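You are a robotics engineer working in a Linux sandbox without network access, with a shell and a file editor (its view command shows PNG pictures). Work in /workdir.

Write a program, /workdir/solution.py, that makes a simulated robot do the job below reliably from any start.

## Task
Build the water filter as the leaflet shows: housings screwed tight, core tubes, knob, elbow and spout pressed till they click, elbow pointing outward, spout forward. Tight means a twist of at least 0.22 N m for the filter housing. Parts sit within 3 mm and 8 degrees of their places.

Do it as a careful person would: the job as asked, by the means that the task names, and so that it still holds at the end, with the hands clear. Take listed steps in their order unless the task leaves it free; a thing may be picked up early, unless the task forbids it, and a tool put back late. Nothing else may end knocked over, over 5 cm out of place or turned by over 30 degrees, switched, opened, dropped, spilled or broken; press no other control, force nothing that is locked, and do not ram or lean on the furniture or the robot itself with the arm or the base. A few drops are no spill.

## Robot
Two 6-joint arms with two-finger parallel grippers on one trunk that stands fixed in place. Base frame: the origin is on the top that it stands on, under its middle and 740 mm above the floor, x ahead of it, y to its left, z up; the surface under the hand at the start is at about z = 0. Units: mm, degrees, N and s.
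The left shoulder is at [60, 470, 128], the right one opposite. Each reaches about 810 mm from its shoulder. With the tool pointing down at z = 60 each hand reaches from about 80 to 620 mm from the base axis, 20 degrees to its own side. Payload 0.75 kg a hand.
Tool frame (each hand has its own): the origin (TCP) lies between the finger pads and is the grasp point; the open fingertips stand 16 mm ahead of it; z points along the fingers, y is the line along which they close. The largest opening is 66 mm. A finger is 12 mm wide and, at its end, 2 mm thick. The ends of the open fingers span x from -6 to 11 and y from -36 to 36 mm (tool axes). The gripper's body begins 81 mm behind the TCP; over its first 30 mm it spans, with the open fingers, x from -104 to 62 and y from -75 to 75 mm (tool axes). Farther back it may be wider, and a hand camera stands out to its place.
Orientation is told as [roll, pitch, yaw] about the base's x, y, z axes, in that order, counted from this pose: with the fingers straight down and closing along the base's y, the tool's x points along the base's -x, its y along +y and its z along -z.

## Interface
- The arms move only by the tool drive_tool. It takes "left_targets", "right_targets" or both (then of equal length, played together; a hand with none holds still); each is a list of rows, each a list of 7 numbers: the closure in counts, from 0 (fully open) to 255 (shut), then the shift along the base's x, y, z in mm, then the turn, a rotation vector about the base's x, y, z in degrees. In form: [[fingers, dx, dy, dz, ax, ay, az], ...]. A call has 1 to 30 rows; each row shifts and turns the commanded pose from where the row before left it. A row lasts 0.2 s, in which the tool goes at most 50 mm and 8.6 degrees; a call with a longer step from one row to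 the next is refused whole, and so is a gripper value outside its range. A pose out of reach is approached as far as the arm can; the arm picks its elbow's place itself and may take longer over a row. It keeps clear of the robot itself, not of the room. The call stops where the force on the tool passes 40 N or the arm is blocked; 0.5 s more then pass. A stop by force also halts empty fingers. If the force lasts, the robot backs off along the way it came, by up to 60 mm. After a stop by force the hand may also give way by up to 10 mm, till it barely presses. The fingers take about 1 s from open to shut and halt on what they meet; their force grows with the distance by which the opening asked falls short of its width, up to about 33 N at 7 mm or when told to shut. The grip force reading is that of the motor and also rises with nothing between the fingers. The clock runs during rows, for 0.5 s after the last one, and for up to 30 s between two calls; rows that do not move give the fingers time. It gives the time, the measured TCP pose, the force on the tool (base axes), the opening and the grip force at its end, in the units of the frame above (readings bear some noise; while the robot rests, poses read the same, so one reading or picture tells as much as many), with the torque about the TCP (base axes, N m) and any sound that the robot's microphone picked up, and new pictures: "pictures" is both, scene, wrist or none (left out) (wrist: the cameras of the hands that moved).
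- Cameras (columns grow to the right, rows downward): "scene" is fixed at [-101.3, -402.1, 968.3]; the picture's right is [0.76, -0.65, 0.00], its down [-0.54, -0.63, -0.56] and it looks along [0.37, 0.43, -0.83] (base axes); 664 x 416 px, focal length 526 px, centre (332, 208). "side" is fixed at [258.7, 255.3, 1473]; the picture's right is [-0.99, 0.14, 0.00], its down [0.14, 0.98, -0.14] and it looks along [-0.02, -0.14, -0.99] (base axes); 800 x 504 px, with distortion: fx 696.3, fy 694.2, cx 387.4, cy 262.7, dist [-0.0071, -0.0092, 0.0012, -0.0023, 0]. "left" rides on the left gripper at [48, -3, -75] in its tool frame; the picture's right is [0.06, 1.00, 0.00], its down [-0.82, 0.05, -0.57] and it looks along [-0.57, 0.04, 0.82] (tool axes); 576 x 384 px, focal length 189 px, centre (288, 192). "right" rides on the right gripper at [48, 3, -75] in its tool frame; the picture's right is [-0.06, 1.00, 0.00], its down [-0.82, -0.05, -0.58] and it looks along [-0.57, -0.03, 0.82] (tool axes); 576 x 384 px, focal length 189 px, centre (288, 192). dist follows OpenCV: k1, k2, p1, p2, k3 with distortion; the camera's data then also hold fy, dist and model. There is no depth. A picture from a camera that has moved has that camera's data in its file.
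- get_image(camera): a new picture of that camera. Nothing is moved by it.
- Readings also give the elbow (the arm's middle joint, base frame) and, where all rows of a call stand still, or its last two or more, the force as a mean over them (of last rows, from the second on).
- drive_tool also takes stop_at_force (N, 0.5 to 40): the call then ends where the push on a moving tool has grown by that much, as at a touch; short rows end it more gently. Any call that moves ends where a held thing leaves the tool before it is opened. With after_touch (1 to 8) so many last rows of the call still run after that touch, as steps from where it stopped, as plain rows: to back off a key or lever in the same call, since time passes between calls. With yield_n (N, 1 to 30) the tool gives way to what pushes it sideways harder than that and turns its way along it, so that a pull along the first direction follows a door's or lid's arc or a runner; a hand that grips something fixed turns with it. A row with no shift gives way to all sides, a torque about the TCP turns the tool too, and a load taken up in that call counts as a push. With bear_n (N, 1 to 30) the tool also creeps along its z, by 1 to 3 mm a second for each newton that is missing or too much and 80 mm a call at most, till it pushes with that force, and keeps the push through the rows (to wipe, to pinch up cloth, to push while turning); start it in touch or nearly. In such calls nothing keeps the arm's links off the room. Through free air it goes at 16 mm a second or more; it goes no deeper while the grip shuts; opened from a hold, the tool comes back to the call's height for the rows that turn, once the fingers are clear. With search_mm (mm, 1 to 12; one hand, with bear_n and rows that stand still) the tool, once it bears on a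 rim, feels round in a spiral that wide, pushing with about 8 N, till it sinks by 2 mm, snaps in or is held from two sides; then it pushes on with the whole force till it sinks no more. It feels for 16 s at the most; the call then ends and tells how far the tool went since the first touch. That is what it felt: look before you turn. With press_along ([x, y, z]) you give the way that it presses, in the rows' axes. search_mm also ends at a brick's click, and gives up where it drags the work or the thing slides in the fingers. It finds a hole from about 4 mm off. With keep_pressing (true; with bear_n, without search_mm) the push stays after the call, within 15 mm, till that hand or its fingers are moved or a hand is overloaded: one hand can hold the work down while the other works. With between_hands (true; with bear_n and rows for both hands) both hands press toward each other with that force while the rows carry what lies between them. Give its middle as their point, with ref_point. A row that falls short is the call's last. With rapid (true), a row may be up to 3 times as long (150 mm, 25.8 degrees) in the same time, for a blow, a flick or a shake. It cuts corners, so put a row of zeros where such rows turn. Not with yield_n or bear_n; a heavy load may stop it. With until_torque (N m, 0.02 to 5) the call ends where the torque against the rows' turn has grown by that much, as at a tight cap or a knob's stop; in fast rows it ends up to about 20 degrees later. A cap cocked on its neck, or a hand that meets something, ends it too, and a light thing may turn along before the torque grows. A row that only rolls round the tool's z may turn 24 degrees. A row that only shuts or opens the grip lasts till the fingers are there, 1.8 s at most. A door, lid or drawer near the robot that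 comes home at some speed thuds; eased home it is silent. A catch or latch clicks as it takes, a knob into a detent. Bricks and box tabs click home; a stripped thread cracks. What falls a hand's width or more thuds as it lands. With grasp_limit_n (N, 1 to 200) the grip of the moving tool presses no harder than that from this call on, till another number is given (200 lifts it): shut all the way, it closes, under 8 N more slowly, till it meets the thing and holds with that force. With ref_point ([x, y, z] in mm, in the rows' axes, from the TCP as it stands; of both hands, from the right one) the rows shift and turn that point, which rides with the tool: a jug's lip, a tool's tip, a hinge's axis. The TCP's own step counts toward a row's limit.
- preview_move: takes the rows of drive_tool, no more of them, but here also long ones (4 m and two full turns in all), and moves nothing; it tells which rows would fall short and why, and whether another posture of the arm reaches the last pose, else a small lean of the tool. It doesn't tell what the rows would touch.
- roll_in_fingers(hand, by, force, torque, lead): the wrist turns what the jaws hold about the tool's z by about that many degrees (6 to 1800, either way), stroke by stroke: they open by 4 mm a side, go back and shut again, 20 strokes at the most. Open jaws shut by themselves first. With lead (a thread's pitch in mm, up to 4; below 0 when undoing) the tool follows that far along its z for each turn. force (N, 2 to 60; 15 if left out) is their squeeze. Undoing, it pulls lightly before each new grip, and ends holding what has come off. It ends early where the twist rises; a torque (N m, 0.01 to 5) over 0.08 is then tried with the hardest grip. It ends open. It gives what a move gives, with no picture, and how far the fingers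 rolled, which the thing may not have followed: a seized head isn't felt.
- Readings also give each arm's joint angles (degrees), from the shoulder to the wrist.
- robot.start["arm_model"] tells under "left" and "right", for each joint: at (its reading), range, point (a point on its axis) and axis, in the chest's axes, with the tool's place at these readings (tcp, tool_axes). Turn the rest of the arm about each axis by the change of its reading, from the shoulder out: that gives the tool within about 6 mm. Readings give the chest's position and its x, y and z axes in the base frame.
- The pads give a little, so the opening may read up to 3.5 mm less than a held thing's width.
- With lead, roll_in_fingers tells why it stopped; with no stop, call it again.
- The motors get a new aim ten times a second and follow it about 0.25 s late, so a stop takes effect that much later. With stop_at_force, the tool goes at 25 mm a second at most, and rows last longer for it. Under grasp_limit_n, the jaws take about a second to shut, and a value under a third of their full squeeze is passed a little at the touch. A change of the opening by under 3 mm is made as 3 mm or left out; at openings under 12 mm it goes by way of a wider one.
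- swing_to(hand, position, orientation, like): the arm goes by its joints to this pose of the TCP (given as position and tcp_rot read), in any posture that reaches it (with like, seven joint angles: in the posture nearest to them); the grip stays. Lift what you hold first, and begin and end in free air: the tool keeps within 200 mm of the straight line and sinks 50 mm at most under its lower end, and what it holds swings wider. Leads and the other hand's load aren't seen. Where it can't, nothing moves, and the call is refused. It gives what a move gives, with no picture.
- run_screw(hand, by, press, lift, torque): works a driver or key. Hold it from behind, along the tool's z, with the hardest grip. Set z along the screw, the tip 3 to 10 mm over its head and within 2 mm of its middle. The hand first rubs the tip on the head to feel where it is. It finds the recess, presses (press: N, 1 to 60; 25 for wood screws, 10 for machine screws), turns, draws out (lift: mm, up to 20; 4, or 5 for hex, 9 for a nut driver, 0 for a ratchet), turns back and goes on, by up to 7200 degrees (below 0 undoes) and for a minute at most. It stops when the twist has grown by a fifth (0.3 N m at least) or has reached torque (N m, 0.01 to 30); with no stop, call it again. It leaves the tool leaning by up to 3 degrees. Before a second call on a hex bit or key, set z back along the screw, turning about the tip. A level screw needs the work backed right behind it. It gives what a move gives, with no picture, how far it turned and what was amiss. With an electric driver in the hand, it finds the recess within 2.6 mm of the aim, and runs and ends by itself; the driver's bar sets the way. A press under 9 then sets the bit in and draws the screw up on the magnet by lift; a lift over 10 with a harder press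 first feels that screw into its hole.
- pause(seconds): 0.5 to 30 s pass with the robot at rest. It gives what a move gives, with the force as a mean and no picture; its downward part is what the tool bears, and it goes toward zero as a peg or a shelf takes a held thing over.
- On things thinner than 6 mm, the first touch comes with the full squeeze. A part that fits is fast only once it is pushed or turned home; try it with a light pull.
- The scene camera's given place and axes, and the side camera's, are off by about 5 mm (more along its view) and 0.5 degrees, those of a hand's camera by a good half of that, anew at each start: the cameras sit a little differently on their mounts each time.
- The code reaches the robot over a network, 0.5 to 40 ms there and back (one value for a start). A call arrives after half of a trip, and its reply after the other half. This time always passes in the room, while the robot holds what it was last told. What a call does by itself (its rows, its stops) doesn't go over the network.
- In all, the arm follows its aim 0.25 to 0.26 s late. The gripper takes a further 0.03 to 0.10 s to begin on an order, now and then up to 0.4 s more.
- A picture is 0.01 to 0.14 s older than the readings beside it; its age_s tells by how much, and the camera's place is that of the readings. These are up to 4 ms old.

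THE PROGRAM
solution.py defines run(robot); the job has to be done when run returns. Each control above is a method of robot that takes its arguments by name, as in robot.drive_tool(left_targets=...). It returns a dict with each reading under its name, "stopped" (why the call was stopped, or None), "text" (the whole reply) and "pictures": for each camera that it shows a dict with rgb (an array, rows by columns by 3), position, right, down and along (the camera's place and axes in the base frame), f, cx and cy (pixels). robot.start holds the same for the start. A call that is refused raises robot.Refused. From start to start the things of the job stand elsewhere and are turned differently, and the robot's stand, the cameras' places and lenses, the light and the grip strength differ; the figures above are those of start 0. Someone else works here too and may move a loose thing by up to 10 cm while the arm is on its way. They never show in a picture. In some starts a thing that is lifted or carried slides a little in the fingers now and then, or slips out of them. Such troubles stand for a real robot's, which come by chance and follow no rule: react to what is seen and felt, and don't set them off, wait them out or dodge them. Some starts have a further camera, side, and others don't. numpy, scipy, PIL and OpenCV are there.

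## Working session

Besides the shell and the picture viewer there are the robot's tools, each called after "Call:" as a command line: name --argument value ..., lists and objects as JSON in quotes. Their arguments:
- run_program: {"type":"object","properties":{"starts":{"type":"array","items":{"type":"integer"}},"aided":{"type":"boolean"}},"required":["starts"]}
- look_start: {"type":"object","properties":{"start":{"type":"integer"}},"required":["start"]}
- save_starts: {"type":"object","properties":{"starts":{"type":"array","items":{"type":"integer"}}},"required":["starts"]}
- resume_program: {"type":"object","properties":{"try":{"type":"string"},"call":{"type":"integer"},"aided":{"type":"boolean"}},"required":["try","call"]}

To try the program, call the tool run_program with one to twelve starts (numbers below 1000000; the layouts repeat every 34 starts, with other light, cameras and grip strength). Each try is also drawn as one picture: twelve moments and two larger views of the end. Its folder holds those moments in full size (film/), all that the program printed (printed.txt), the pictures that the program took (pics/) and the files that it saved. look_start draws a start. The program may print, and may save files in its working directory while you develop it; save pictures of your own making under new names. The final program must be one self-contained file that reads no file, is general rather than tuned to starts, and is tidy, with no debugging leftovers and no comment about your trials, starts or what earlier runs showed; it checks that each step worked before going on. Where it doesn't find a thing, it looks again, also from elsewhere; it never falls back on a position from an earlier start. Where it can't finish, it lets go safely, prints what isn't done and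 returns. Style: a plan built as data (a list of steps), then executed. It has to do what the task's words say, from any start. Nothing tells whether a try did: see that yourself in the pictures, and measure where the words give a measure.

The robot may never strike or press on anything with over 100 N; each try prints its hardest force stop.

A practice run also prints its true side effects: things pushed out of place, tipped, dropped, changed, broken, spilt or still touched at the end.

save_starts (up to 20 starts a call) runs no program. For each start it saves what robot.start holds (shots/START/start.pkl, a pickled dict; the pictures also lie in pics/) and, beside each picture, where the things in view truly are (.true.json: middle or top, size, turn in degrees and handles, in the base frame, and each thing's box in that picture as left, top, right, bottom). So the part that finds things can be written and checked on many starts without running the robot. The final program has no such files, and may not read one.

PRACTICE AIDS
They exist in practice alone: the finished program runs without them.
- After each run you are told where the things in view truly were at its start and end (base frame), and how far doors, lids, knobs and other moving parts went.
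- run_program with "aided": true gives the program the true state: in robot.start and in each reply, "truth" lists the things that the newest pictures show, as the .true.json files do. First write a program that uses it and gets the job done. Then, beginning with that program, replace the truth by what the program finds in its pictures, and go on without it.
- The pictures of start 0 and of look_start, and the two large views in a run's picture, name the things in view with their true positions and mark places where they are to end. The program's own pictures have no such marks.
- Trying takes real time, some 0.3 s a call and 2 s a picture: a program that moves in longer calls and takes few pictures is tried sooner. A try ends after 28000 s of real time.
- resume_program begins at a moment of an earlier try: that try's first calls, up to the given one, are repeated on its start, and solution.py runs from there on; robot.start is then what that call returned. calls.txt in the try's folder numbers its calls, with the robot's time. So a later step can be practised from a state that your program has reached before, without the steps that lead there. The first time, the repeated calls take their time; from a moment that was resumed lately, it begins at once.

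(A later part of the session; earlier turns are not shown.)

Call:
run_program --starts '[204,224,219,220,221,222,227,228,229,230,232,233]'

```text
start 204: the program ran to its end; ended at 2107 s after 885 calls; force stops 0; side effects: filter spout on the floor; picture: runs/042_start204/film.png
truly, at the start (base frame, mm): filter base middle [308.0, 10.0, 29.0], turned -90.0 degrees; seal ring middle [205.0, 358.0, 19.0], turned -80.0 degrees; white cartridge middle [268.0, -252.0, 35.0], turned 70.0 degrees; top disc middle [431.0, -78.0, 8.0], turned -8.0 degrees; seal ring middle [298.0, 375.0, 19.0], turned -80.0 degrees; black cartridge middle [478.0, -140.0, 35.0], turned 0.0 degrees; top disc middle [150.0, -1.0, 8.0], turned 37.0 degrees; seal ring middle [392.0, 391.0, 19.0], turned -80.0 degrees; green cartridge middle [189.0, -149.0, 35.0], turned 152.0 degrees; top disc middle [440.0, 6.0, 8.0], turned 3.0 degrees; inlet strainer middle [451.0, -393.0, 9.0], turned -61.0 degrees; check valve middle [485.0, -49.0, 9.0], turned 33.0 degrees; core tube middle [205.0, 269.0, 62.0], turned -80.0 degrees; filter housing middle [71.0, -149.0, 28.0], turned -92.0 degrees; core tube middle [260.0, 279.0, 62.0], turned -80.0 degrees; filter housing middle [376.0, -306.0, 28.0], turned -26.0 degrees
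truly, at the end (base frame, mm): filter base middle [308.0, 11.0, 29.0], turned -90.0 degrees; seal ring middle [327.0, -74.0, 31.0], turned -15.0 degrees; white cartridge middle [326.0, 97.0, 79.0], turned 55.0 degrees; top disc middle [326.0, 11.0, 122.0], turned 10.0 degrees; seal ring middle [325.0, 96.0, 31.0], turned -136.0 degrees; black cartridge middle [327.0, 12.0, 79.0], turned 16.0 degrees; top disc middle [326.0, 96.0, 122.0], turned 53.0 degrees; seal ring middle [327.0, 11.0, 31.0], turned -118.0 degrees; green cartridge middle [327.0, -74.0, 79.0], turned 138.0 degrees; top disc middle [327.0, -74.0, 122.0], turned 33.0 degrees; check valve middle [327.0, -132.0, 37.0], turned 62.0 degrees; filter housing middle [327.0, -74.0, 91.0], turned 2.0 degrees; filter housing middle [326.0, 96.0, 91.0], turned -68.0 degrees; filter housing middle [326.0, 11.0, 91.0], turned 3.0 degrees; inlet elbow middle [325.0, 162.0, 62.0], turned -91.0 degrees; flow knob middle [269.0, 154.0, 38.0], turned -58.0 degrees
Stopped: no spout is to be seen. Not done: spout.

start 224: the program ran to its end; ended at 1627 s after 757 calls; force stops 0; side effects: none; picture: runs/042_start224/film.png
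truly, at the start (base frame, mm): filter base middle [317.0, 18.0, 29.0], turned -89.0 degrees; seal ring middle [172.0, 335.0, 19.0], turned -77.0 degrees; white cartridge middle [306.0, -243.0, 35.0], turned -179.0 degrees; top disc middle [467.0, -8.0, 8.0], turned 0.0 degrees; seal ring middle [265.0, 356.0, 19.0], turned -77.0 degrees; black cartridge middle [238.0, -202.0, 35.0], turned -90.0 degrees; top disc middle [444.0, 70.0, 8.0], turned 122.0 degrees; seal ring middle [357.0, 377.0, 19.0], turned -77.0 degrees; green cartridge middle [180.0, 65.0, 35.0], turned -179.0 degrees; top disc middle [477.0, 226.0, 8.0], turned -151.0 degrees; inlet strainer middle [412.0, -134.0, 9.0], turned 102.0 degrees; check valve middle [487.0, -80.0, 9.0], turned 111.0 degrees; core tube middle [177.0, 247.0, 62.0], turned -77.0 degrees; filter housing middle [133.0, -188.0, 28.0], turned 30.0 degrees; core tube middle [230.0, 259.0, 62.0], turned -77.0 degrees; filter housing middle [417.0, -231.0, 28.0], turned 11.0 degrees
truly, at the end (base frame, mm): filter base middle [317.0, 20.0, 29.0], turned -88.0 degrees; seal ring middle [338.0, -64.0, 31.0], turned 31.0 degrees; white cartridge middle [334.0, 106.0, 79.0], turned -13.0 degrees; top disc middle [338.0, -64.0, 122.0], turned 16.0 degrees; seal ring middle [336.0, 20.0, 31.0], turned -45.0 degrees; black cartridge middle [335.0, 21.0, 79.0], turned -90.0 degrees; top disc middle [335.0, 21.0, 122.0], turned 107.0 degrees; seal ring middle [333.0, 105.0, 31.0], turned -132.0 degrees; green cartridge middle [338.0, -64.0, 79.0], turned 166.0 degrees; top disc middle [333.0, 106.0, 122.0], turned 180.0 degrees; check valve middle [339.0, -122.0, 37.0], turned 134.0 degrees; filter housing middle [333.0, 106.0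, 91.0], turned 131.0 degrees; filter housing middle [338.0, -64.0, 91.0], turned 177.0 degrees; filter housing middle [335.0, 21.0, 91.0], turned 156.0 degrees; inlet elbow middle [331.0, 172.0, 62.0], turned -89.0 degrees; spout middle [322.0, -123.0, 109.0], turned -87.0 degrees

start 219: the program ran to its end; ended at 1403 s after 745 calls; force stops 0; side effects: none; picture: runs/042_start219/film.png
truly, at the start (base frame, mm): filter base middle [315.0, 21.0, 29.0], turned -88.0 degrees; seal ring middle [278.0, 332.0, 19.0], turned -90.0 degrees; white cartridge middle [265.0, -188.0, 35.0], turned 3.0 degrees; top disc middle [193.0, -38.0, 8.0], turned 30.0 degrees; seal ring middle [373.0, 332.0, 19.0], turned -90.0 degrees; black cartridge middle [530.0, -293.0, 35.0], turned 173.0 degrees; top disc middle [447.0, 24.0, 8.0], turned -158.0 degrees; seal ring middle [468.0, 332.0, 19.0], turned -90.0 degrees; green cartridge middle [135.0, -259.0, 35.0], turned 145.0 degrees; top disc middle [407.0, -213.0, 8.0], turned -107.0 degrees; inlet strainer middle [420.0, -136.0, 9.0], turned -51.0 degrees; check valve middle [437.0, 99.0, 9.0], turned 168.0 degrees; core tube middle [263.0, 245.0, 62.0], turned -90.0 degrees; filter housing middle [289.0, -295.0, 28.0], turned 106.0 degrees; core tube middle [318.0, 245.0, 62.0], turned -90.0 degrees; filter housing middle [522.0, -399.0, 28.0], turned -70.0 degrees
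truly, at the end (base frame, mm): filter base middle [316.0, 22.0, 29.0], turned -88.0 degrees; seal ring middle [336.0, -63.0, 31.0], turned -116.0 degrees; white cartridge middle [332.0, 108.0, 79.0], turned -131.0 degrees; top disc middle [332.0, 108.0, 122.0], turned 47.0 degrees; seal ring middle [332.0, 109.0, 31.0], turned -134.0 degrees; black cartridge middle [334.0, 23.0, 79.0], turned -170.0 degrees; top disc middle [333.0, 22.0, 122.0], turned -170.0 degrees; seal ring middle [333.0, 23.0, 31.0], turned -148.0 degrees; green cartridge middle [337.0, -62.0, 79.0], turned 132.0 degrees; top disc middle [336.0, -62.0, 122.0], turned -74.0 degrees; inlet strainer middle [330.0, 166.0, 37.0], turned 2.0 degrees; check valve middle [337.0, -120.0, 37.0], turned 139.0 degrees; core tube middle [334.0, 23.0, 82.0], turned -103.0 degrees; filter housing middle [336.0, -62.0, 91.0], turned 24.0 degrees; core tube middle [336.0, -62.0, 82.0], turned -88.0 degrees; filter housing middle [334.0, 23.0, 91.0], turned 131.0 degrees

start 220: the program ran to its end; ended at 1523 s after 824 calls; force stops 0; side effects: none; picture: runs/042_start220/film.png
truly, at the start (base frame, mm): filter base middle [328.0, -31.0, 29.0], turned -96.0 degrees; seal ring middle [284.0, 318.0, 19.0], turned -89.0 degrees; white cartridge middle [89.0, 254.0, 35.0], turned 178.0 degrees; top disc middle [475.0, 59.0, 8.0], turned -142.0 degrees; seal ring middle [379.0, 319.0, 19.0], turned -89.0 degrees; black cartridge middle [290.0, -259.0, 35.0], turned 115.0 degrees; top disc middle [189.0, 28.0, 8.0], turned 55.0 degrees; seal ring middle [474.0, 320.0, 19.0], turned -89.0 degrees; green cartridge middle [482.0, -105.0, 35.0], turned 77.0 degrees; top disc middle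 [461.0, 148.0, 8.0], turned -73.0 degrees; inlet strainer middle [228.0, -247.0, 9.0], turned 2.0 degrees; check valve middle [239.0, -284.0, 9.0], turned -54.0 degrees; core tube middle [270.0, 231.0, 62.0], turned -89.0 degrees; filter housing middle [96.0, -37.0, 28.0], turned -58.0 degrees; core tube middle [325.0, 231.0, 62.0], turned -89.0 degrees; filter housing middle [420.0, -330.0, 28.0], turned 55.0 degrees
truly, at the end (base frame, mm): filter base middle [328.0, -31.0, 29.0], turned -96.0 degrees; seal ring middle [338.0, -116.0, 31.0], turned -123.0 degrees; white cartridge middle [355.0, 51.0, 79.0], turned -173.0 degrees; top disc middle [337.0, -116.0, 122.0], turned 77.0 degrees; seal ring middle [346.0, -32.0, 31.0], turned 168.0 degrees; black cartridge middle [346.0, -32.0, 79.0], turned 124.0 degrees; top disc middle [355.0, 52.0, 122.0], turned -144.0 degrees; seal ring middle [355.0, 53.0, 31.0], turned -140.0 degrees; green cartridge middle [337.0, -116.0, 79.0], turned 86.0 degrees; top disc middle [346.0, -33.0, 122.0], turned -98.0 degrees; inlet strainer middle [361.0, 110.0, 37.0], turned 13.0 degrees; check valve middle [332.0, -175.0, 37.0], turned -35.0 degrees; core tube middle [346.0, -32.0, 82.0], turned -110.0 degrees; filter housing middle [338.0, -117.0, 91.0], turned -84.0 degrees; core tube middle [338.0, -117.0, 82.0], turned -98.0 degrees; filter housing middle [346.0, -32.0, 91.0], turned 20.0 degrees

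start 221: the program ran to its end; ended at 1522 s after 801 calls; force stops 1, the hardest at 40 N; side effects: none; picture: runs/042_start221/film.png
truly, at the start (base frame, mm): filter base middle [263.0, 69.0, 29.0], turned -90.0 degrees; seal ring middle [228.0, 382.0, 19.0], turned -90.0 degrees; white cartridge middle [226.0, -291.0, 35.0], turned -95.0 degrees; top disc middle [426.0, 202.0, 8.0], turned -61.0 degrees; seal ring middle [323.0, 382.0, 19.0], turned -90.0 degrees; black cartridge middle [118.0, -46.0, 35.0], turned -95.0 degrees; top disc middle [409.0, 136.0, 8.0], turned -86.0 degrees; seal ring middle [418.0, 382.0, 19.0], turned -90.0 degrees; green cartridge middle [86.0, 131.0, 35.0], turned 25.0 degrees; top disc middle [387.0, 14.0, 8.0], turned 153.0 degrees; inlet strainer middle [160.0, 57.0, 9.0], turned -46.0 degrees; check valve middle [116.0, 184.0, 9.0], turned 106.0 degrees; core tube middle [213.0, 295.0, 62.0], turned -90.0 degrees; filter housing middle [402.0, -312.0, 28.0], turned -177.0 degrees; core tube middle [268.0, 295.0, 62.0], turned -90.0 degrees; filter housing middle [202.0, -190.0, 28.0], turned 19.0 degrees
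truly, at the end (base frame, mm): filter base middle [265.0, 69.0, 29.0], turned -90.0 degrees; seal ring middle [283.0, -15.0, 31.0], turned -73.0 degrees; white cartridge middle [283.0, 154.0, 79.0], turned 160.0 degrees; top disc middle [283.0, 69.0, 122.0], turned -92.0 degrees; seal ring middle [283.0, 70.0, 31.0], turned -150.0 degrees; black cartridge middle [283.0, 69.0, 79.0], turned -78.0 degrees; top disc middle [283.0, 154.0, 122.0], turned -102.0 degrees; seal ring middle [283.0, 153.0, 31.0], turned -147.0 degrees; green cartridge middle [283.0, -17.0, 79.0], turned 54.0 degrees; top disc middle [283.0, -16.0, 122.0], turned 155.0 degrees; inlet strainer middle [282.0, 212.0, 37.0], turned -42.0 degrees; check valve middle [283.0, -74.0, 37.0], turned 112.0 degrees; core tube middle [283.0, -16.0, 82.0], turned -105.0 degrees; filter housing middle [283.0, 69.0, 91.0], turned -128.0 degrees; core tube middle [283.0, 69.0, 82.0], turned -104.0 degrees; filter housing middle [282.0, 154.0, 91.0], turned -140.0 degrees

start 222: the program ran to its end; ended at 1370 s after 720 calls; force stops 0; side effects: none; picture: runs/042_start222/film.png
truly, at the start (base frame, mm): filter base middle [314.0, 58.0, 29.0], turned -90.0 degrees; seal ring middle [276.0, 385.0, 19.0], turned -79.0 degrees; white cartridge middle [164.0, 53.0, 35.0], turned -14.0 degrees; top disc middle [461.0, 181.0, 8.0], turned -93.0 degrees; seal ring middle [369.0, 404.0, 19.0], turned -79.0 degrees; black cartridge middle [333.0, -272.0, 35.0], turned 154.0 degrees; top disc middle [488.0, -8.0, 8.0], turned -14.0 degrees; seal ring middle [462.0, 423.0, 19.0], turned -79.0 degrees; green cartridge middle [554.0, -345.0, 35.0], turned -55.0 degrees; top disc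 middle [177.0, -55.0, 8.0], turned 146.0 degrees; inlet strainer middle [98.0, -81.0, 9.0], turned 36.0 degrees; check valve middle [425.0, -72.0, 9.0], turned 69.0 degrees; core tube middle [279.0, 297.0, 62.0], turned -79.0 degrees; filter housing middle [334.0, -190.0, 28.0], turned 174.0 degrees; core tube middle [333.0, 308.0, 62.0], turned -79.0 degrees; filter housing middle [133.0, -246.0, 28.0], turned 131.0 degrees
truly, at the end (base frame, mm): filter base middle [316.0, 55.0, 29.0], turned -91.0 degrees; seal ring middle [331.0, -30.0, 30.0], turned -59.0 degrees; white cartridge middle [335.0, 138.0, 79.0], turned 13.0 degrees; top disc middle [333.0, 54.0, 122.0], turned -124.0 degrees; seal ring middle [336.0, 138.0, 31.0], turned -137.0 degrees; black cartridge middle [333.0, 54.0, 79.0], turned -27.0 degrees; top disc middle [332.0, -31.0, 122.0], turned 0.0 degrees; seal ring middle [333.0, 55.0, 31.0], turned -149.0 degrees; green cartridge middle [332.0, -30.0, 79.0], turned -12.0 degrees; top disc middle [336.0, 138.0, 122.0], turned 177.0 degrees; inlet strainer middle [337.0, 197.0, 37.0], turned 34.0 degrees; check valve middle [330.0, -89.0, 37.0], turned 56.0 degrees; core tube middle [334.0, 54.0, 82.0], turned -120.0 degrees; filter housing middle [334.0, 54.0, 91.0], turned 126.0 degrees; core tube middle [332.0, -31.0, 82.0], turned -106.0 degrees; filter housing middle [335.0, 139.0, 91.0], turned -112.0 degrees

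start 227: the program ran to its end; ended at 1340 s after 698 calls; force stops 0; side effects: none; picture: runs/042_start227/film.png
truly, at the start (base frame, mm): filter base middle [142.0, 13.0, 29.0], turned 90.0 degrees; seal ring middle [154.0, 333.0, 19.0], turned -92.0 degrees; white cartridge middle [208.0, -244.0, 35.0], turned -32.0 degrees; top disc middle [265.0, 53.0, 8.0], turned 136.0 degrees; seal ring middle [249.0, 330.0, 19.0], turned -92.0 degrees; black cartridge middle [487.0, -109.0, 35.0], turned 8.0 degrees; top disc middle [341.0, 46.0, 8.0], turned -79.0 degrees; seal ring middle [344.0, 327.0, 19.0], turned -92.0 degrees; green cartridge middle [406.0, -151.0, 35.0], turned -156.0 degrees; top disc middle [457.0, -30.0, 8.0], turned -43.0 degrees; inlet strainer middle [238.0, -338.0, 9.0], turned -172.0 degrees; check valve middle [158.0, -342.0, 9.0], turned -90.0 degrees; core tube middle [136.0, 246.0, 62.0], turned -92.0 degrees; filter housing middle [491.0, -283.0, 28.0], turned 174.0 degrees; core tube middle [191.0, 245.0, 62.0], turned -92.0 degrees; filter housing middle [348.0, -341.0, 28.0], turned 132.0 degrees
truly, at the end (base frame, mm): filter base middle [141.0, 12.0, 29.0], turned 90.0 degrees; seal ring middle [123.0, 98.0, 31.0], turned -61.0 degrees; white cartridge middle [124.0, -72.0, 79.0], turned -18.0 degrees; top disc middle [124.0, -72.0, 122.0], turned 166.0 degrees; seal ring middle [123.0, -72.0, 31.0], turned -105.0 degrees; black cartridge middle [124.0, 12.0, 79.0], turned 38.0 degrees; top disc middle [124.0, 12.0, 122.0], turned -94.0 degrees; seal ring middle [123.0, 12.0, 31.0], turned -166.0 degrees; green cartridge middle [123.0, 97.0, 79.0], turned -141.0 degrees; top disc middle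 [124.0, 98.0, 122.0], turned 1.0 degrees; inlet strainer middle [124.0, -131.0, 37.0], turned -128.0 degrees; check valve middle [124.0, 155.0, 37.0], turned -20.0 degrees; core tube middle [124.0, -73.0, 82.0], turned -108.0 degrees; filter housing middle [124.0, -73.0, 91.0], turned 38.0 degrees; core tube middle [123.0, 97.0, 82.0], turned -106.0 degrees; filter housing middle [123.0, 12.0, 91.0], turned 37.0 degrees

start 228: the program ran to its end; ended at 1539 s after 856 calls; force stops 0; side effects: none; picture: runs/042_start228/film.png
truly, at the start (base frame, mm): filter base middle [172.0, 112.0, 29.0], turned -90.0 degrees; seal ring middle [227.0, 446.0, 19.0], turned -90.0 degrees; white cartridge middle [396.0, -31.0, 35.0], turned -23.0 degrees; top disc middle [374.0, 264.0, 8.0], turned 119.0 degrees; seal ring middle [322.0, 446.0, 19.0], turned -90.0 degrees; black cartridge middle [409.0, -154.0, 35.0], turned -53.0 degrees; top disc middle [306.0, -21.0, 8.0], turned 38.0 degrees; seal ring middle [417.0, 445.0, 19.0], turned -90.0 degrees; green cartridge middle [425.0, 40.0, 35.0], turned -45.0 degrees; top disc middle [447.0, 176.0, 8.0], turned 8.0 degrees; inlet strainer middle [89.0, -86.0, 9.0], turned 16.0 degrees; check valve middle [256.0, -86.0, 9.0], turned 65.0 degrees; core tube middle [211.0, 360.0, 62.0], turned -90.0 degrees; filter housing middle [102.0, -218.0, 28.0], turned -20.0 degrees; core tube middle [266.0, 359.0, 62.0], turned -90.0 degrees; filter housing middle [296.0, -161.0, 28.0], turned -178.0 degrees
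truly, at the end (base frame, mm): filter base middle [172.0, 111.0, 29.0], turned -90.0 degrees; seal ring middle [189.0, 26.0, 31.0], turned 150.0 degrees; white cartridge middle [190.0, 196.0, 79.0], turned -24.0 degrees; top disc middle [190.0, 197.0, 122.0], turned 89.0 degrees; seal ring middle [191.0, 196.0, 31.0], turned -151.0 degrees; black cartridge middle [190.0, 112.0, 79.0], turned -47.0 degrees; top disc middle [190.0, 111.0, 122.0], turned 20.0 degrees; seal ring middle [189.0, 111.0, 31.0], turned -170.0 degrees; green cartridge middle [190.0, 26.0, 79.0], turned -75.0 degrees; top disc middle [190.0, 26.0, 122.0], turned -22.0 degrees; inlet strainer middle [190.0, 255.0, 37.0], turned 12.0 degrees; check valve middle [189.0, -31.0, 37.0], turned 81.0 degrees; core tube middle [190.0, 26.0, 82.0], turned -131.0 degrees; filter housing middle [190.0, 196.0, 91.0], turned -147.0 degrees; core tube middle [190.0, 196.0, 82.0], turned -120.0 degrees; filter housing middle [190.0, 26.0, 91.0], turned 23.0 degrees

start 229: the program ran to its end; ended at 1354 s after 687 calls; force stops 0; side effects: none; picture: runs/042_start229/film.png
truly, at the start (base frame, mm): filter base middle [251.0, 17.0, 29.0], turned 75.0 degrees; seal ring middle [288.0, 345.0, 19.0], turned -93.0 degrees; white cartridge middle [450.0, -345.0, 35.0], turned 4.0 degrees; top disc middle [492.0, 131.0, 8.0], turned -64.0 degrees; seal ring middle [383.0, 341.0, 19.0], turned -93.0 degrees; black cartridge middle [343.0, -212.0, 35.0], turned -57.0 degrees; top disc middle [170.0, 283.0, 8.0], turned 164.0 degrees; seal ring middle [478.0, 336.0, 19.0], turned -93.0 degrees; green cartridge middle [371.0, -283.0, 35.0], turned -25.0 degrees; top disc middle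 [402.0, 71.0, 8.0], turned 168.0 degrees; inlet strainer middle [261.0, -232.0, 9.0], turned -59.0 degrees; check valve middle [453.0, -17.0, 9.0], turned -78.0 degrees; core tube middle [269.0, 259.0, 62.0], turned -93.0 degrees; filter housing middle [224.0, -320.0, 28.0], turned 151.0 degrees; core tube middle [324.0, 256.0, 62.0], turned -93.0 degrees; filter housing middle [463.0, -119.0, 28.0], turned -68.0 degrees
truly, at the end (base frame, mm): filter base middle [251.0, 18.0, 29.0], turned 75.0 degrees; seal ring middle [212.0, -59.0, 31.0], turned -47.0 degrees; white cartridge middle [212.0, -61.0, 79.0], turned 62.0 degrees; top disc middle [256.0, 105.0, 122.0], turned -78.0 degrees; seal ring middle [255.0, 105.0, 31.0], turned -134.0 degrees; black cartridge middle [234.0, 22.0, 79.0], turned -29.0 degrees; top disc middle [212.0, -60.0, 122.0], turned 149.0 degrees; seal ring middle [234.0, 23.0, 31.0], turned -161.0 degrees; green cartridge middle [255.0, 104.0, 79.0], turned -129.0 degrees; top disc middle [234.0, 23.0, 122.0], turned 139.0 degrees; inlet strainer middle [197.0, -115.0, 37.0], turned -27.0 degrees; check valve middle [271.0, 161.0, 37.0], turned -109.0 degrees; filter housing middle [212.0, -60.0, 91.0], turned 50.0 degrees; filter housing middle [234.0, 22.0, 91.0], turned 130.0 degrees; filter housing middle [256.0, 104.0, 91.0], turned -88.0 degrees; inlet elbow middle [195.0, -123.0, 62.0], turned 76.0 degrees

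start 230: the program ran to its end; ended at 1382 s after 709 calls; force stops 0; side effects: none; picture: runs/042_start230/film.png
truly, at the start (base frame, mm): filter base middle [288.0, 66.0, 29.0], turned -89.0 degrees; seal ring middle [278.0, 382.0, 19.0], turned -90.0 degrees; white cartridge middle [236.0, -188.0, 35.0], turned 171.0 degrees; top disc middle [606.0, 385.0, 8.0], turned 135.0 degrees; seal ring middle [373.0, 382.0, 19.0], turned -90.0 degrees; black cartridge middle [499.0, 34.0, 35.0], turned 92.0 degrees; top disc middle [426.0, 102.0, 8.0], turned 133.0 degrees; seal ring middle [468.0, 382.0, 19.0], turned -90.0 degrees; green cartridge middle [491.0, -283.0, 35.0], turned -9.0 degrees; top disc middle [158.0, 97.0, 8.0], turned -47.0 degrees; inlet strainer middle [389.0, -39.0, 9.0], turned -3.0 degrees; check valve middle [399.0, -85.0, 9.0], turned -56.0 degrees; core tube middle [263.0, 295.0, 62.0], turned -90.0 degrees; filter housing middle [157.0, -320.0, 28.0], turned 76.0 degrees; core tube middle [318.0, 295.0, 62.0], turned -90.0 degrees; filter housing middle [365.0, -276.0, 28.0], turned -131.0 degrees
truly, at the end (base frame, mm): filter base middle [290.0, 66.0, 29.0], turned -89.0 degrees; seal ring middle [310.0, -19.0, 31.0], turned -60.0 degrees; white cartridge middle [306.0, 151.0, 79.0], turned 47.0 degrees; top disc middle [309.0, -18.0, 122.0], turned 91.0 degrees; seal ring middle [307.0, 152.0, 31.0], turned -135.0 degrees; black cartridge middle [308.0, 66.0, 79.0], turned 77.0 degrees; top disc middle [306.0, 151.0, 122.0], turned 133.0 degrees; seal ring middle [307.0, 67.0, 31.0], turned -151.0 degrees; green cartridge middle [309.0, -19.0, 79.0], turned 21.0 degrees; top disc middle [308.0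, 66.0, 122.0], turned -31.0 degrees; inlet strainer middle [305.0, 209.0, 37.0], turned -27.0 degrees; check valve middle [310.0, -76.0, 37.0], turned -52.0 degrees; core tube middle [309.0, -19.0, 82.0], turned -134.0 degrees; filter housing middle [307.0, 151.0, 91.0], turned -140.0 degrees; core tube middle [308.0, 66.0, 82.0], turned -119.0 degrees; filter housing middle [309.0, -19.0, 91.0], turned 19.0 degrees

start 232: the program ran to its end; ended at 1528 s after 820 calls; force stops 0; side effects: none; picture: runs/042_start232/film.png
truly, at the start (base frame, mm): filter base middle [255.0, -28.0, 29.0], turned -89.0 degrees; seal ring middle [154.0, 295.0, 19.0], turned -78.0 degrees; white cartridge middle [219.0, -249.0, 35.0], turned -85.0 degrees; top disc middle [478.0, 370.0, 8.0], turned 56.0 degrees; seal ring middle [247.0, 315.0, 19.0], turned -78.0 degrees; black cartridge middle [381.0, -224.0, 35.0], turned 106.0 degrees; top disc middle [380.0, -84.0, 8.0], turned -62.0 degrees; seal ring middle [340.0, 335.0, 19.0], turned -78.0 degrees; green cartridge middle [143.0, -107.0, 35.0], turned -65.0 degrees; top disc middle [522.0, 270.0, 8.0], turned 169.0 degrees; inlet strainer middle [252.0, -391.0, 9.0], turned -35.0 degrees; check valve middle [138.0, -323.0, 9.0], turned -19.0 degrees; core tube middle [158.0, 207.0, 62.0], turned -78.0 degrees; filter housing middle [489.0, -283.0, 28.0], turned 15.0 degrees; core tube middle [212.0, 219.0, 62.0], turned -78.0 degrees; filter housing middle [45.0, -259.0, 28.0], turned 3.0 degrees
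truly, at the end (base frame, mm): filter base middle [256.0, -27.0, 29.0], turned -89.0 degrees; seal ring middle [276.0, -112.0, 31.0], turned 166.0 degrees; white cartridge middle [273.0, 58.0, 79.0], turned -85.0 degrees; top disc middle [272.0, 58.0, 122.0], turned 12.0 degrees; seal ring middle [274.0, -26.0, 31.0], turned -58.0 degrees; black cartridge middle [274.0, -27.0, 79.0], turned 123.0 degrees; top disc middle [275.0, -26.0, 122.0], turned -45.0 degrees; seal ring middle [272.0, 59.0, 31.0], turned -150.0 degrees; green cartridge middle [276.0, -111.0, 79.0], turned -77.0 degrees; top disc middle [277.0, -111.0, 122.0], turned 139.0 degrees; inlet strainer middle [271.0, 117.0, 37.0], turned -14.0 degrees; check valve middle [277.0, -170.0, 37.0], turned -125.0 degrees; core tube middle [276.0, -111.0, 82.0], turned 163.0 degrees; filter housing middle [276.0, -111.0, 91.0], turned 13.0 degrees; core tube middle [274.0, -26.0, 82.0], turned -43.0 degrees; filter housing middle [272.0, 59.0, 91.0], turned -152.0 degrees

start 233: the program ran to its end; ended at 1467 s after 734 calls; force stops 0; side effects: none; picture: runs/042_start233/film.png
truly, at the start (base frame, mm): filter base middle [281.0, 50.0, 29.0], turned -89.0 degrees; seal ring middle [228.0, 382.0, 19.0], turned -90.0 degrees; white cartridge middle [371.0, -307.0, 35.0], turned -19.0 degrees; top disc middle [133.0, 102.0, 8.0], turned -165.0 degrees; seal ring middle [323.0, 382.0, 19.0], turned -90.0 degrees; black cartridge middle [365.0, -231.0, 35.0], turned 53.0 degrees; top disc middle [50.0, 117.0, 8.0], turned -55.0 degrees; seal ring middle [418.0, 382.0, 19.0], turned -90.0 degrees; green cartridge middle [408.0, -156.0, 35.0], turned -93.0 degrees; top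 disc middle [515.0, -196.0, 8.0], turned -137.0 degrees; inlet strainer middle [450.0, -14.0, 9.0], turned 103.0 degrees; check valve middle [428.0, -93.0, 9.0], turned 160.0 degrees; core tube middle [213.0, 295.0, 62.0], turned -90.0 degrees; filter housing middle [102.0, -2.0, 28.0], turned -102.0 degrees; core tube middle [268.0, 295.0, 62.0], turned -90.0 degrees; filter housing middle [256.0, -227.0, 28.0], turned -65.0 degrees
truly, at the end (base frame, mm): filter base middle [282.0, 50.0, 29.0], turned -89.0 degrees; seal ring middle [301.0, -34.0, 31.0], turned -44.0 degrees; white cartridge middle [298.0, 136.0, 79.0], turned -108.0 degrees; top disc middle [298.0, 136.0, 122.0], turned -149.0 degrees; seal ring middle [301.0, 51.0, 31.0], turned -148.0 degrees; black cartridge middle [300.0, 51.0, 79.0], turned 70.0 degrees; top disc middle [300.0, 50.0, 122.0], turned -39.0 degrees; seal ring middle [299.0, 136.0, 30.0], turned -154.0 degrees; green cartridge middle [302.0, -35.0, 79.0], turned -77.0 degrees; top disc middle [302.0, -34.0, 122.0], turned -165.0 degrees; core tube middle [302.0, -35.0, 82.0], turned -103.0 degrees; filter housing middle [302.0, -35.0, 91.0], turned -36.0 degrees; core tube middle [300.0, 50.0, 82.0], turned -102.0 degrees; filter housing middle [300.0, 50.0, 91.0], turned -24.0 degrees; core tube middle [298.0, 135.0, 82.0], turned -119.0 degrees; filter housing middle [298.0, 135.0, 91.0], turned -96.0 degrees
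```

```bash
cd /workdir && for d in runs/042_*; do echo $d: $(cat $d/printed.txt); done; python t97.py 042; cat t97.py; ls runs/042_start204; tail -n 200 runs/042_start204/calls.txt | cut -c1-200 | head -5
```

```text
runs/042_start204: Stopped: no spout is to be seen. Not done: spout.
runs/042_start219:
runs/042_start220:
runs/042_start221:
runs/042_start222:
runs/042_start224:
runs/042_start227:
runs/042_start228:
runs/042_start229:
runs/042_start230:
runs/042_start232:
runs/042_start233:
(400, 640, 3) (400, 640, 3) (400, 640, 3) (400, 640, 3) (400, 640, 3) (400, 640, 3) (400, 640, 3) (400, 640, 3) (400, 640, 3) (400, 640, 3) (400, 640, 3) (400, 640, 3) import cv2,glob,sys,os,json,numpy as np
tiles=[]
for d in sorted(glob.glob(f'runs/{sys.argv[1]}_start*')):
    P=sorted([f for f in glob.glob(d+'/pics/*.png') if 'left' in f or 'right' in f],key=lambda f:int(os.path.basename(f).split('_')[0]))
    im=cv2.imread(P[-1])[0:300,118:458].astype(float); im=np.clip(im*(215/np.percentile(im,97)),0,255).astype('uint8')
    cv2.putText(im,d[5:],(4,14),0,.5,(0,0,255),1); tiles.append(im)
while len(tiles)%4: tiles.append(tiles[0]*0)
cv2.imwrite('v/a.png',np.vstack([np.hstack(tiles[i:i+4]) for i in range(0,len(tiles),4)]))
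tiles=[]
for d in sorted(glob.glob(f'runs/{sys.argv[1]}_start*')):
    im=cv2.imread(sorted(glob.glob(d+'/film/*.png'))[-1]); print(im.shape,end=' ')
    h,w=im.shape[:2]; c=im[int(h*.3):int(h*.72),int(w*.38):int(w*.70)].astype(float)
    c=cv2.resize(np.clip(c*(235/np.percentile(c,99)),0,255).astype('uint8'),(400,330),interpolation=cv2.INTER_CUBIC)
    cv2.putText(c,d[5:],(4,14),0,.5,(0,0,255),1); tiles.append(c)
while len(tiles)%4: tiles.append(tiles[0]*0)
cv2.imwrite('v/b.png',np.vstack([np.hstack(tiles[i:i+4]) for i in range(0,len(tiles),4)]))
calls.txt
film
film.png
pics
printed.txt
solution.py
686 1412.2 s drive_tool
687 1413.1 s drive_tool
688 1414.2 s drive_tool
689 1415.8 s drive_tool
690 1416.5 s swing_to
```

View /workdir/runs/042_start204/film.png

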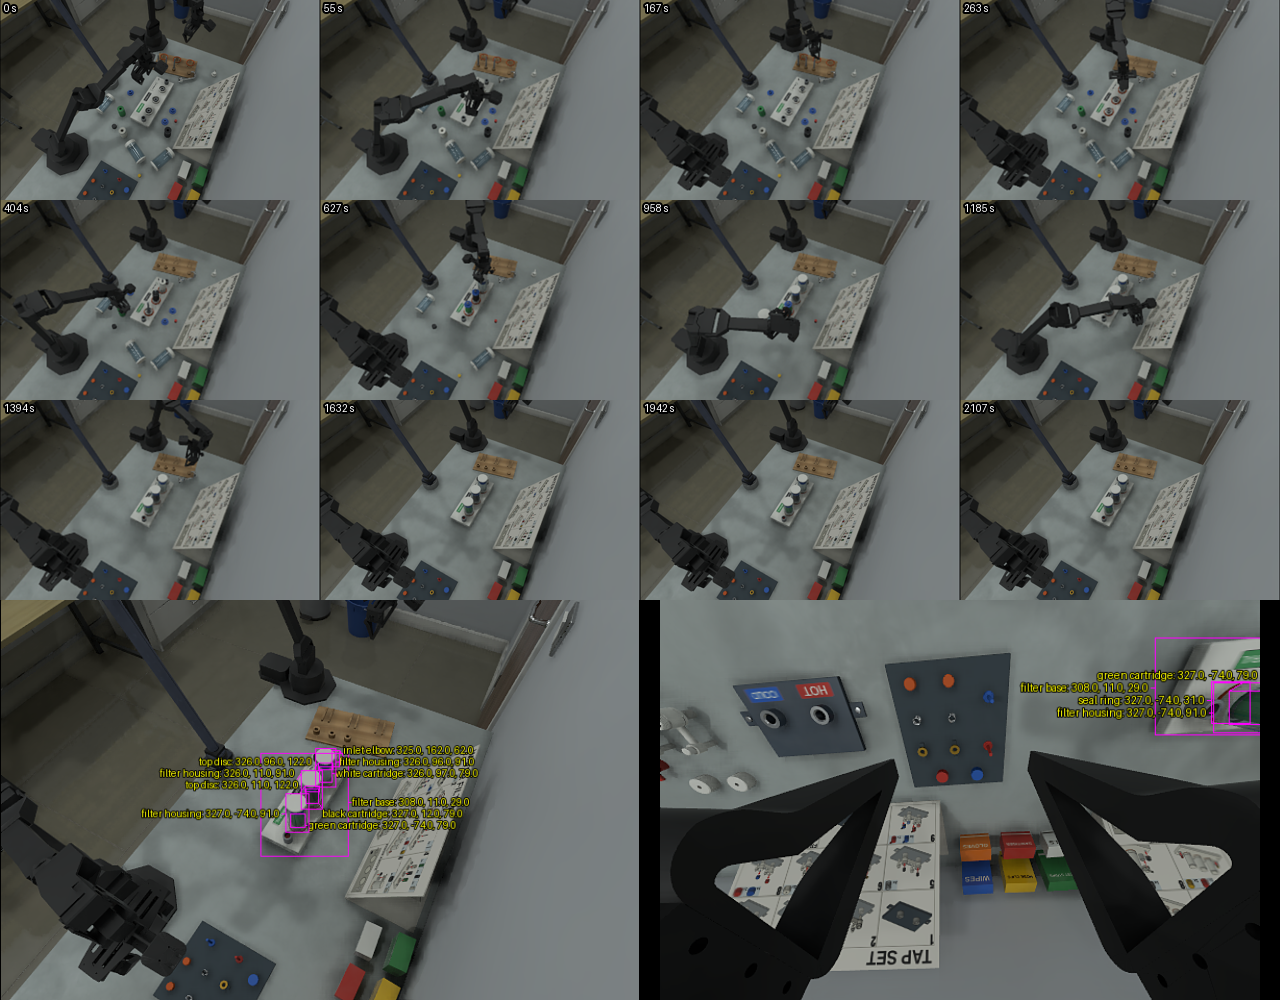

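```bash
cd /workdir && cat t99.py; ls runs/042_start204/pics | grep png | awk -F_ '$1>630' | tr '\n' ' '; sed -n 630,720p runs/042_start204/calls.txt | cut -c1-160
```

```text
import cv2,glob,sys,os,json,numpy as np
d=glob.glob(f'runs/{sys.argv[1]}')[0]; a,b=int(sys.argv[2]),int(sys.argv[3])
P=sorted(glob.glob(d+'/pics/*.png'),key=lambda f:int(os.path.basename(f).split('_')[0])); print(len(P),os.path.basename(P[-1]))
tiles=[]
for f in P:
    n=int(os.path.basename(f).split('_')[0])
    if a<=n<=b:
        im=cv2.resize(cv2.imread(f),(288,192),interpolation=cv2.INTER_AREA).astype(float); im=np.clip(im*(225/np.percentile(im,98)),0,255).astype('uint8')
        cv2.putText(im,os.path.basename(f)[:-4],(4,186),0,.5,(0,255,255),1); tiles.append(im)
while len(tiles)%6: tiles.append(tiles[0]*0)
cv2.imwrite('v/a.png',np.vstack([np.hstack(tiles[i:i+6]) for i in range(0,len(tiles),6)])); print(len(tiles))
631_left.png 637_left.png 638_left.png 648_left.png 651_right.png 653_right.png 655_right.png 656_right.png 666_right.png 668_right.png 669_right.png 671_right.png 673_right.png 689_right.png 694_left.png 695_left.png 697_left.png 698_left.png 708_left.png 710_left.png 711_left.png 712_left.png 713_left.png 714_left.png 715_left.png 717_right.png 718_right.png 719_right.png 720_right.png 721_right.png 724_scene.png 725_side.png 726_left.png 727_left.png 729_right.png 731_left.png 732_left.png 734_left.png 735_left.png 736_left.png 737_left.png 738_left.png 740_left.png 741_left.png 742_left.png 749_left.png 750_left.png 752_left.png 753_left.png 762_left.png 765_right.png 766_right.png 769_right.png 770_right.png 771_right.png 772_right.png 773_right.png 774_right.png 776_left.png 777_left.png 778_left.png 779_left.png 780_left.png 781_left.png 783_right.png 784_right.png 785_right.png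 786_right.png 787_right.png 790_scene.png 791_side.png 792_left.png 793_left.png 795_left.png 796_left.png 797_left.png 801_left.png 802_left.png 803_left.png 804_left.png 805_left.png 806_left.png 808_right.png 809_right.png 810_right.png 811_right.png 812_right.png 814_scene.png 815_side.png 816_left.png 817_left.png 819_left.png 820_left.png 821_left.png 822_left.png 823_left.png 824_left.png 825_left.png 826_left.png 830_left.png 831_left.png 832_left.png 833_left.png 834_left.png 835_left.png 837_right.png 839_right.png 840_right.png 841_right.png 842_right.png 844_scene.png 845_side.png 846_left.png 847_left.png 849_left.png 850_left.png 851_left.png 852_left.png 853_left.png 854_left.png 855_left.png 856_left.png 860_left.png 861_left.png 862_left.png 863_left.png 864_left.png 865_left.png 867_right.png 869_right.png 870_right.png 871_right.png 872_right.png 874_scene.png 875_side.png 876_left.png 877_left.png 879_left.png 880_left.png 881_left.png 882_left.png 883_left.png 884_left.png 885_left.png 886_left.png 890_left.png 891_left.png 892_left.png 893_left.png 894_left.png 895_left.png 897_right.png 898_right.png 899_right.png 900_right.png 901_right.png 904_scene.png 905_side.png 906_left.png 907_left.png 909_left.png 910_left.png 911_left.png 912_left.png 913_left.png 914_left.png 915_left.png 916_left.png 920_left.png 921_left.png 922_left.png 923_left.png 924_left.png 925_left.png 927_right.png 928_right.png 929_right.png 930_right.png 931_right.png 934_scene.png 935_side.png 936_left.png 937_left.png 939_left.png 940_left.png 941_left.png 942_left.png 943_left.png 944_left.png 945_left.png 946_left.png 630 1238.1 s drive_tool
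631 1239.8 s drive_tool
632 1240.7 s drive_tool
633 1241.9 s drive_tool
634 1243.6 s drive_tool
635 1244.4 s swing_to
636 1251.4 s drive_tool
637 1252.9 s drive_tool
638 1256.2 s drive_tool
639 1258.4 s drive_tool
640 1259.8 s drive_tool
641 1261.5 s drive_tool
642 1266.2 s drive_tool
643 1267.7 s drive_tool
644 1268.9 s drive_tool
645 1269.8 s drive_tool
646 1270.7 s drive_tool
647 1271.7 s drive_tool
648 1272.6 s drive_tool
649 1274.3 s drive_tool
650 1275.0 s drive_tool
651 1276.2 s drive_tool
652 1278.1 s drive_tool
653 1279.0 s swing_to
654 1284.4 s drive_tool
655 1290.4 s drive_tool
656 1292.3 s drive_tool
657 1295.1 s drive_tool
658 1297.9 s drive_tool
659 1300.4 s drive_tool
660 1304.6 s drive_tool
661 1308.3 s drive_tool
662 1310.1 s drive_tool
663 1313.2 s drive_tool
664 1316.0 s drive_tool
665 1318.3 s drive_tool
666 1322.7 s drive_tool
667 1322.7 s get_image
668 1322.8 s get_image
669 1329.1 s drive_tool
670 1333.5 s drive_tool
671 1340.5 s drive_tool
672 1346.8 s drive_tool
673 1352.8 s drive_tool
674 1357.2 s drive_tool
675 1361.3 s drive_tool
676 1370.2 s drive_tool
677 1371.3 s drive_tool
678 1376.5 s drive_tool
679 1386.5 s drive_tool
680 1389.9 s drive_tool
681 1394.3 s drive_tool
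682 1403.9 s drive_tool
683 1407.2 s drive_tool
684 1409.5 s drive_tool
685 1410.6 s drive_tool
686 1412.2 s drive_tool
687 1413.1 s drive_tool
688 1414.2 s drive_tool
689 1415.8 s drive_tool
690 1416.5 s swing_to
691 1419.5 s drive_tool
692 1421.7 s drive_tool
693 1423.1 s drive_tool
694 1424.9 s drive_tool
695 1433.1 s drive_tool
696 1435.4 s drive_tool
697 1436.3 s drive_tool
698 1437.3 s drive_tool
699 1438.2 s drive_tool
700 1439.1 s drive_tool
701 1440.0 s drive_tool
702 1440.8 s drive_tool
703 1441.9 s drive_tool
704 1444.5 s drive_tool
705 1452.2 s drive_tool
706 1456.8 s drive_tool
707 1461.9 s drive_tool
708 1466.5 s drive_tool
709 1474.7 s drive_tool
710 1475.5 s drive_tool
711 1481.7 s drive_tool
712 1485.5 s drive_tool
713 1493.3 s drive_tool
714 1500.0 s drive_tool
715 1507.5 s drive_tool
716 1515.5 s drive_tool
717 1519.3 s drive_tool
718 1525.2 s drive_tool
719 1527.0 s drive_tool
720 1529.8 s drive_tool
```

View /workdir/v/a.png

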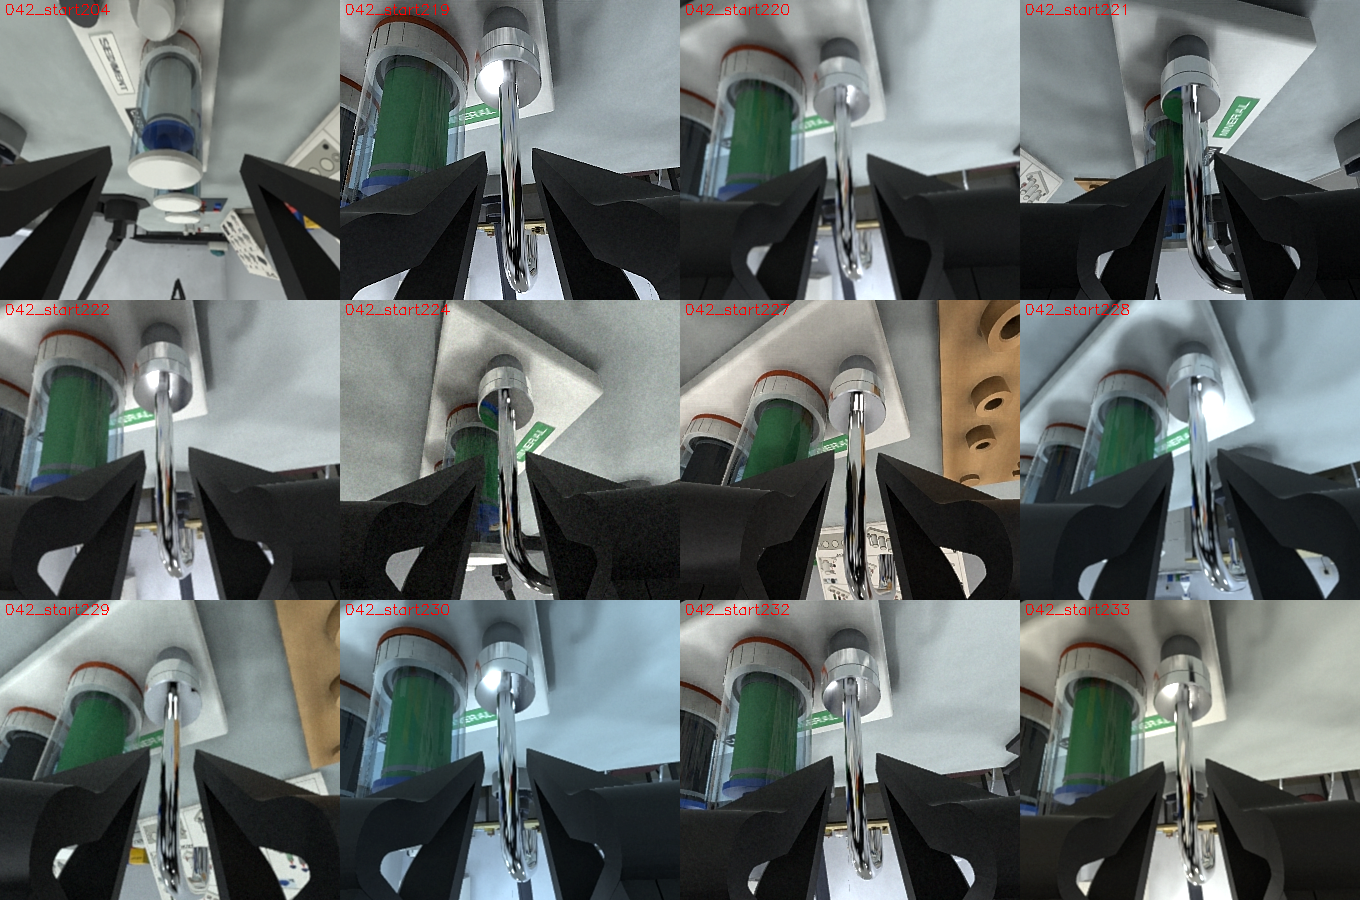

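View /workdir/v/b.png

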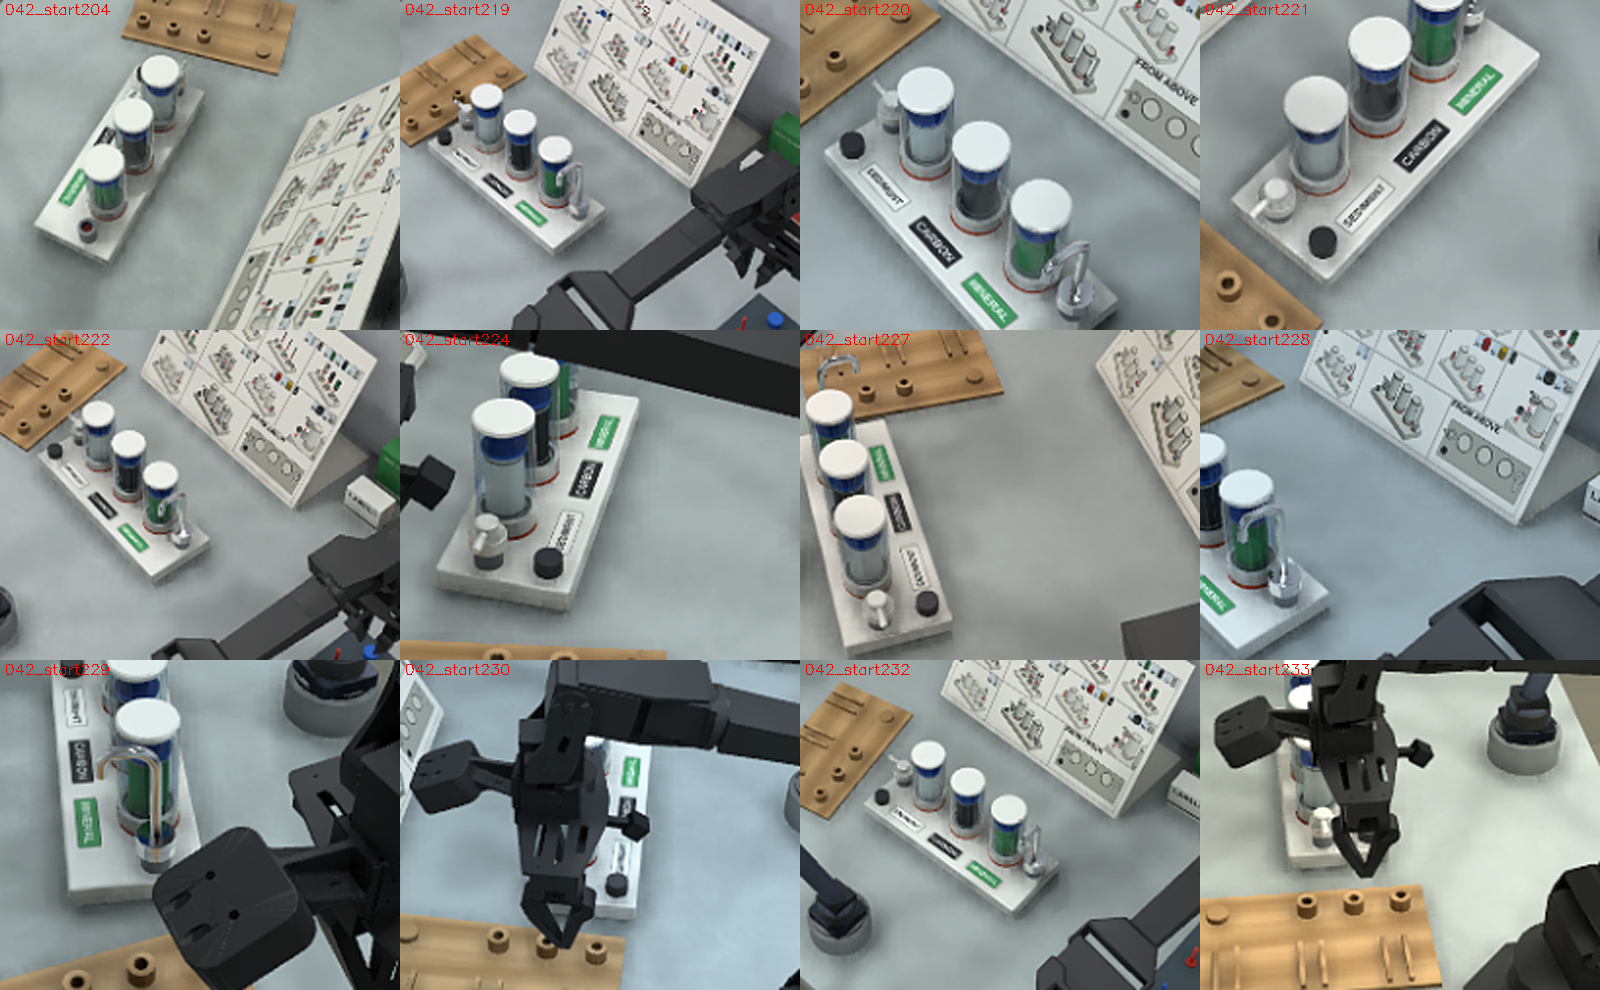

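```bash
cd /workdir && python t99.py 042_start204 650 715; cat runs/042_start204/pics/689_right.json | head -30; ls runs/042_start204/film
```

```text
338 946_left.png
24
{"position": [255.9, 120.3, 167.0], "right": [0.6331, -0.7695, -0.0842], "down": [-0.774, -0.6308, -0.0553], "along": [-0.0106, 0.1003, -0.9949], "f": 188.6, "cx": 288.0, "cy": 192.0, "age_s": 0.051}00_0s.png
01_55s.png
02_167s.png
03_263s.png
04_404s.png
05_627s.png
06_958s.png
07_1185s.png
08_1394s.png
09_1632s.png
10_1942s.png
11_2107s.png
```

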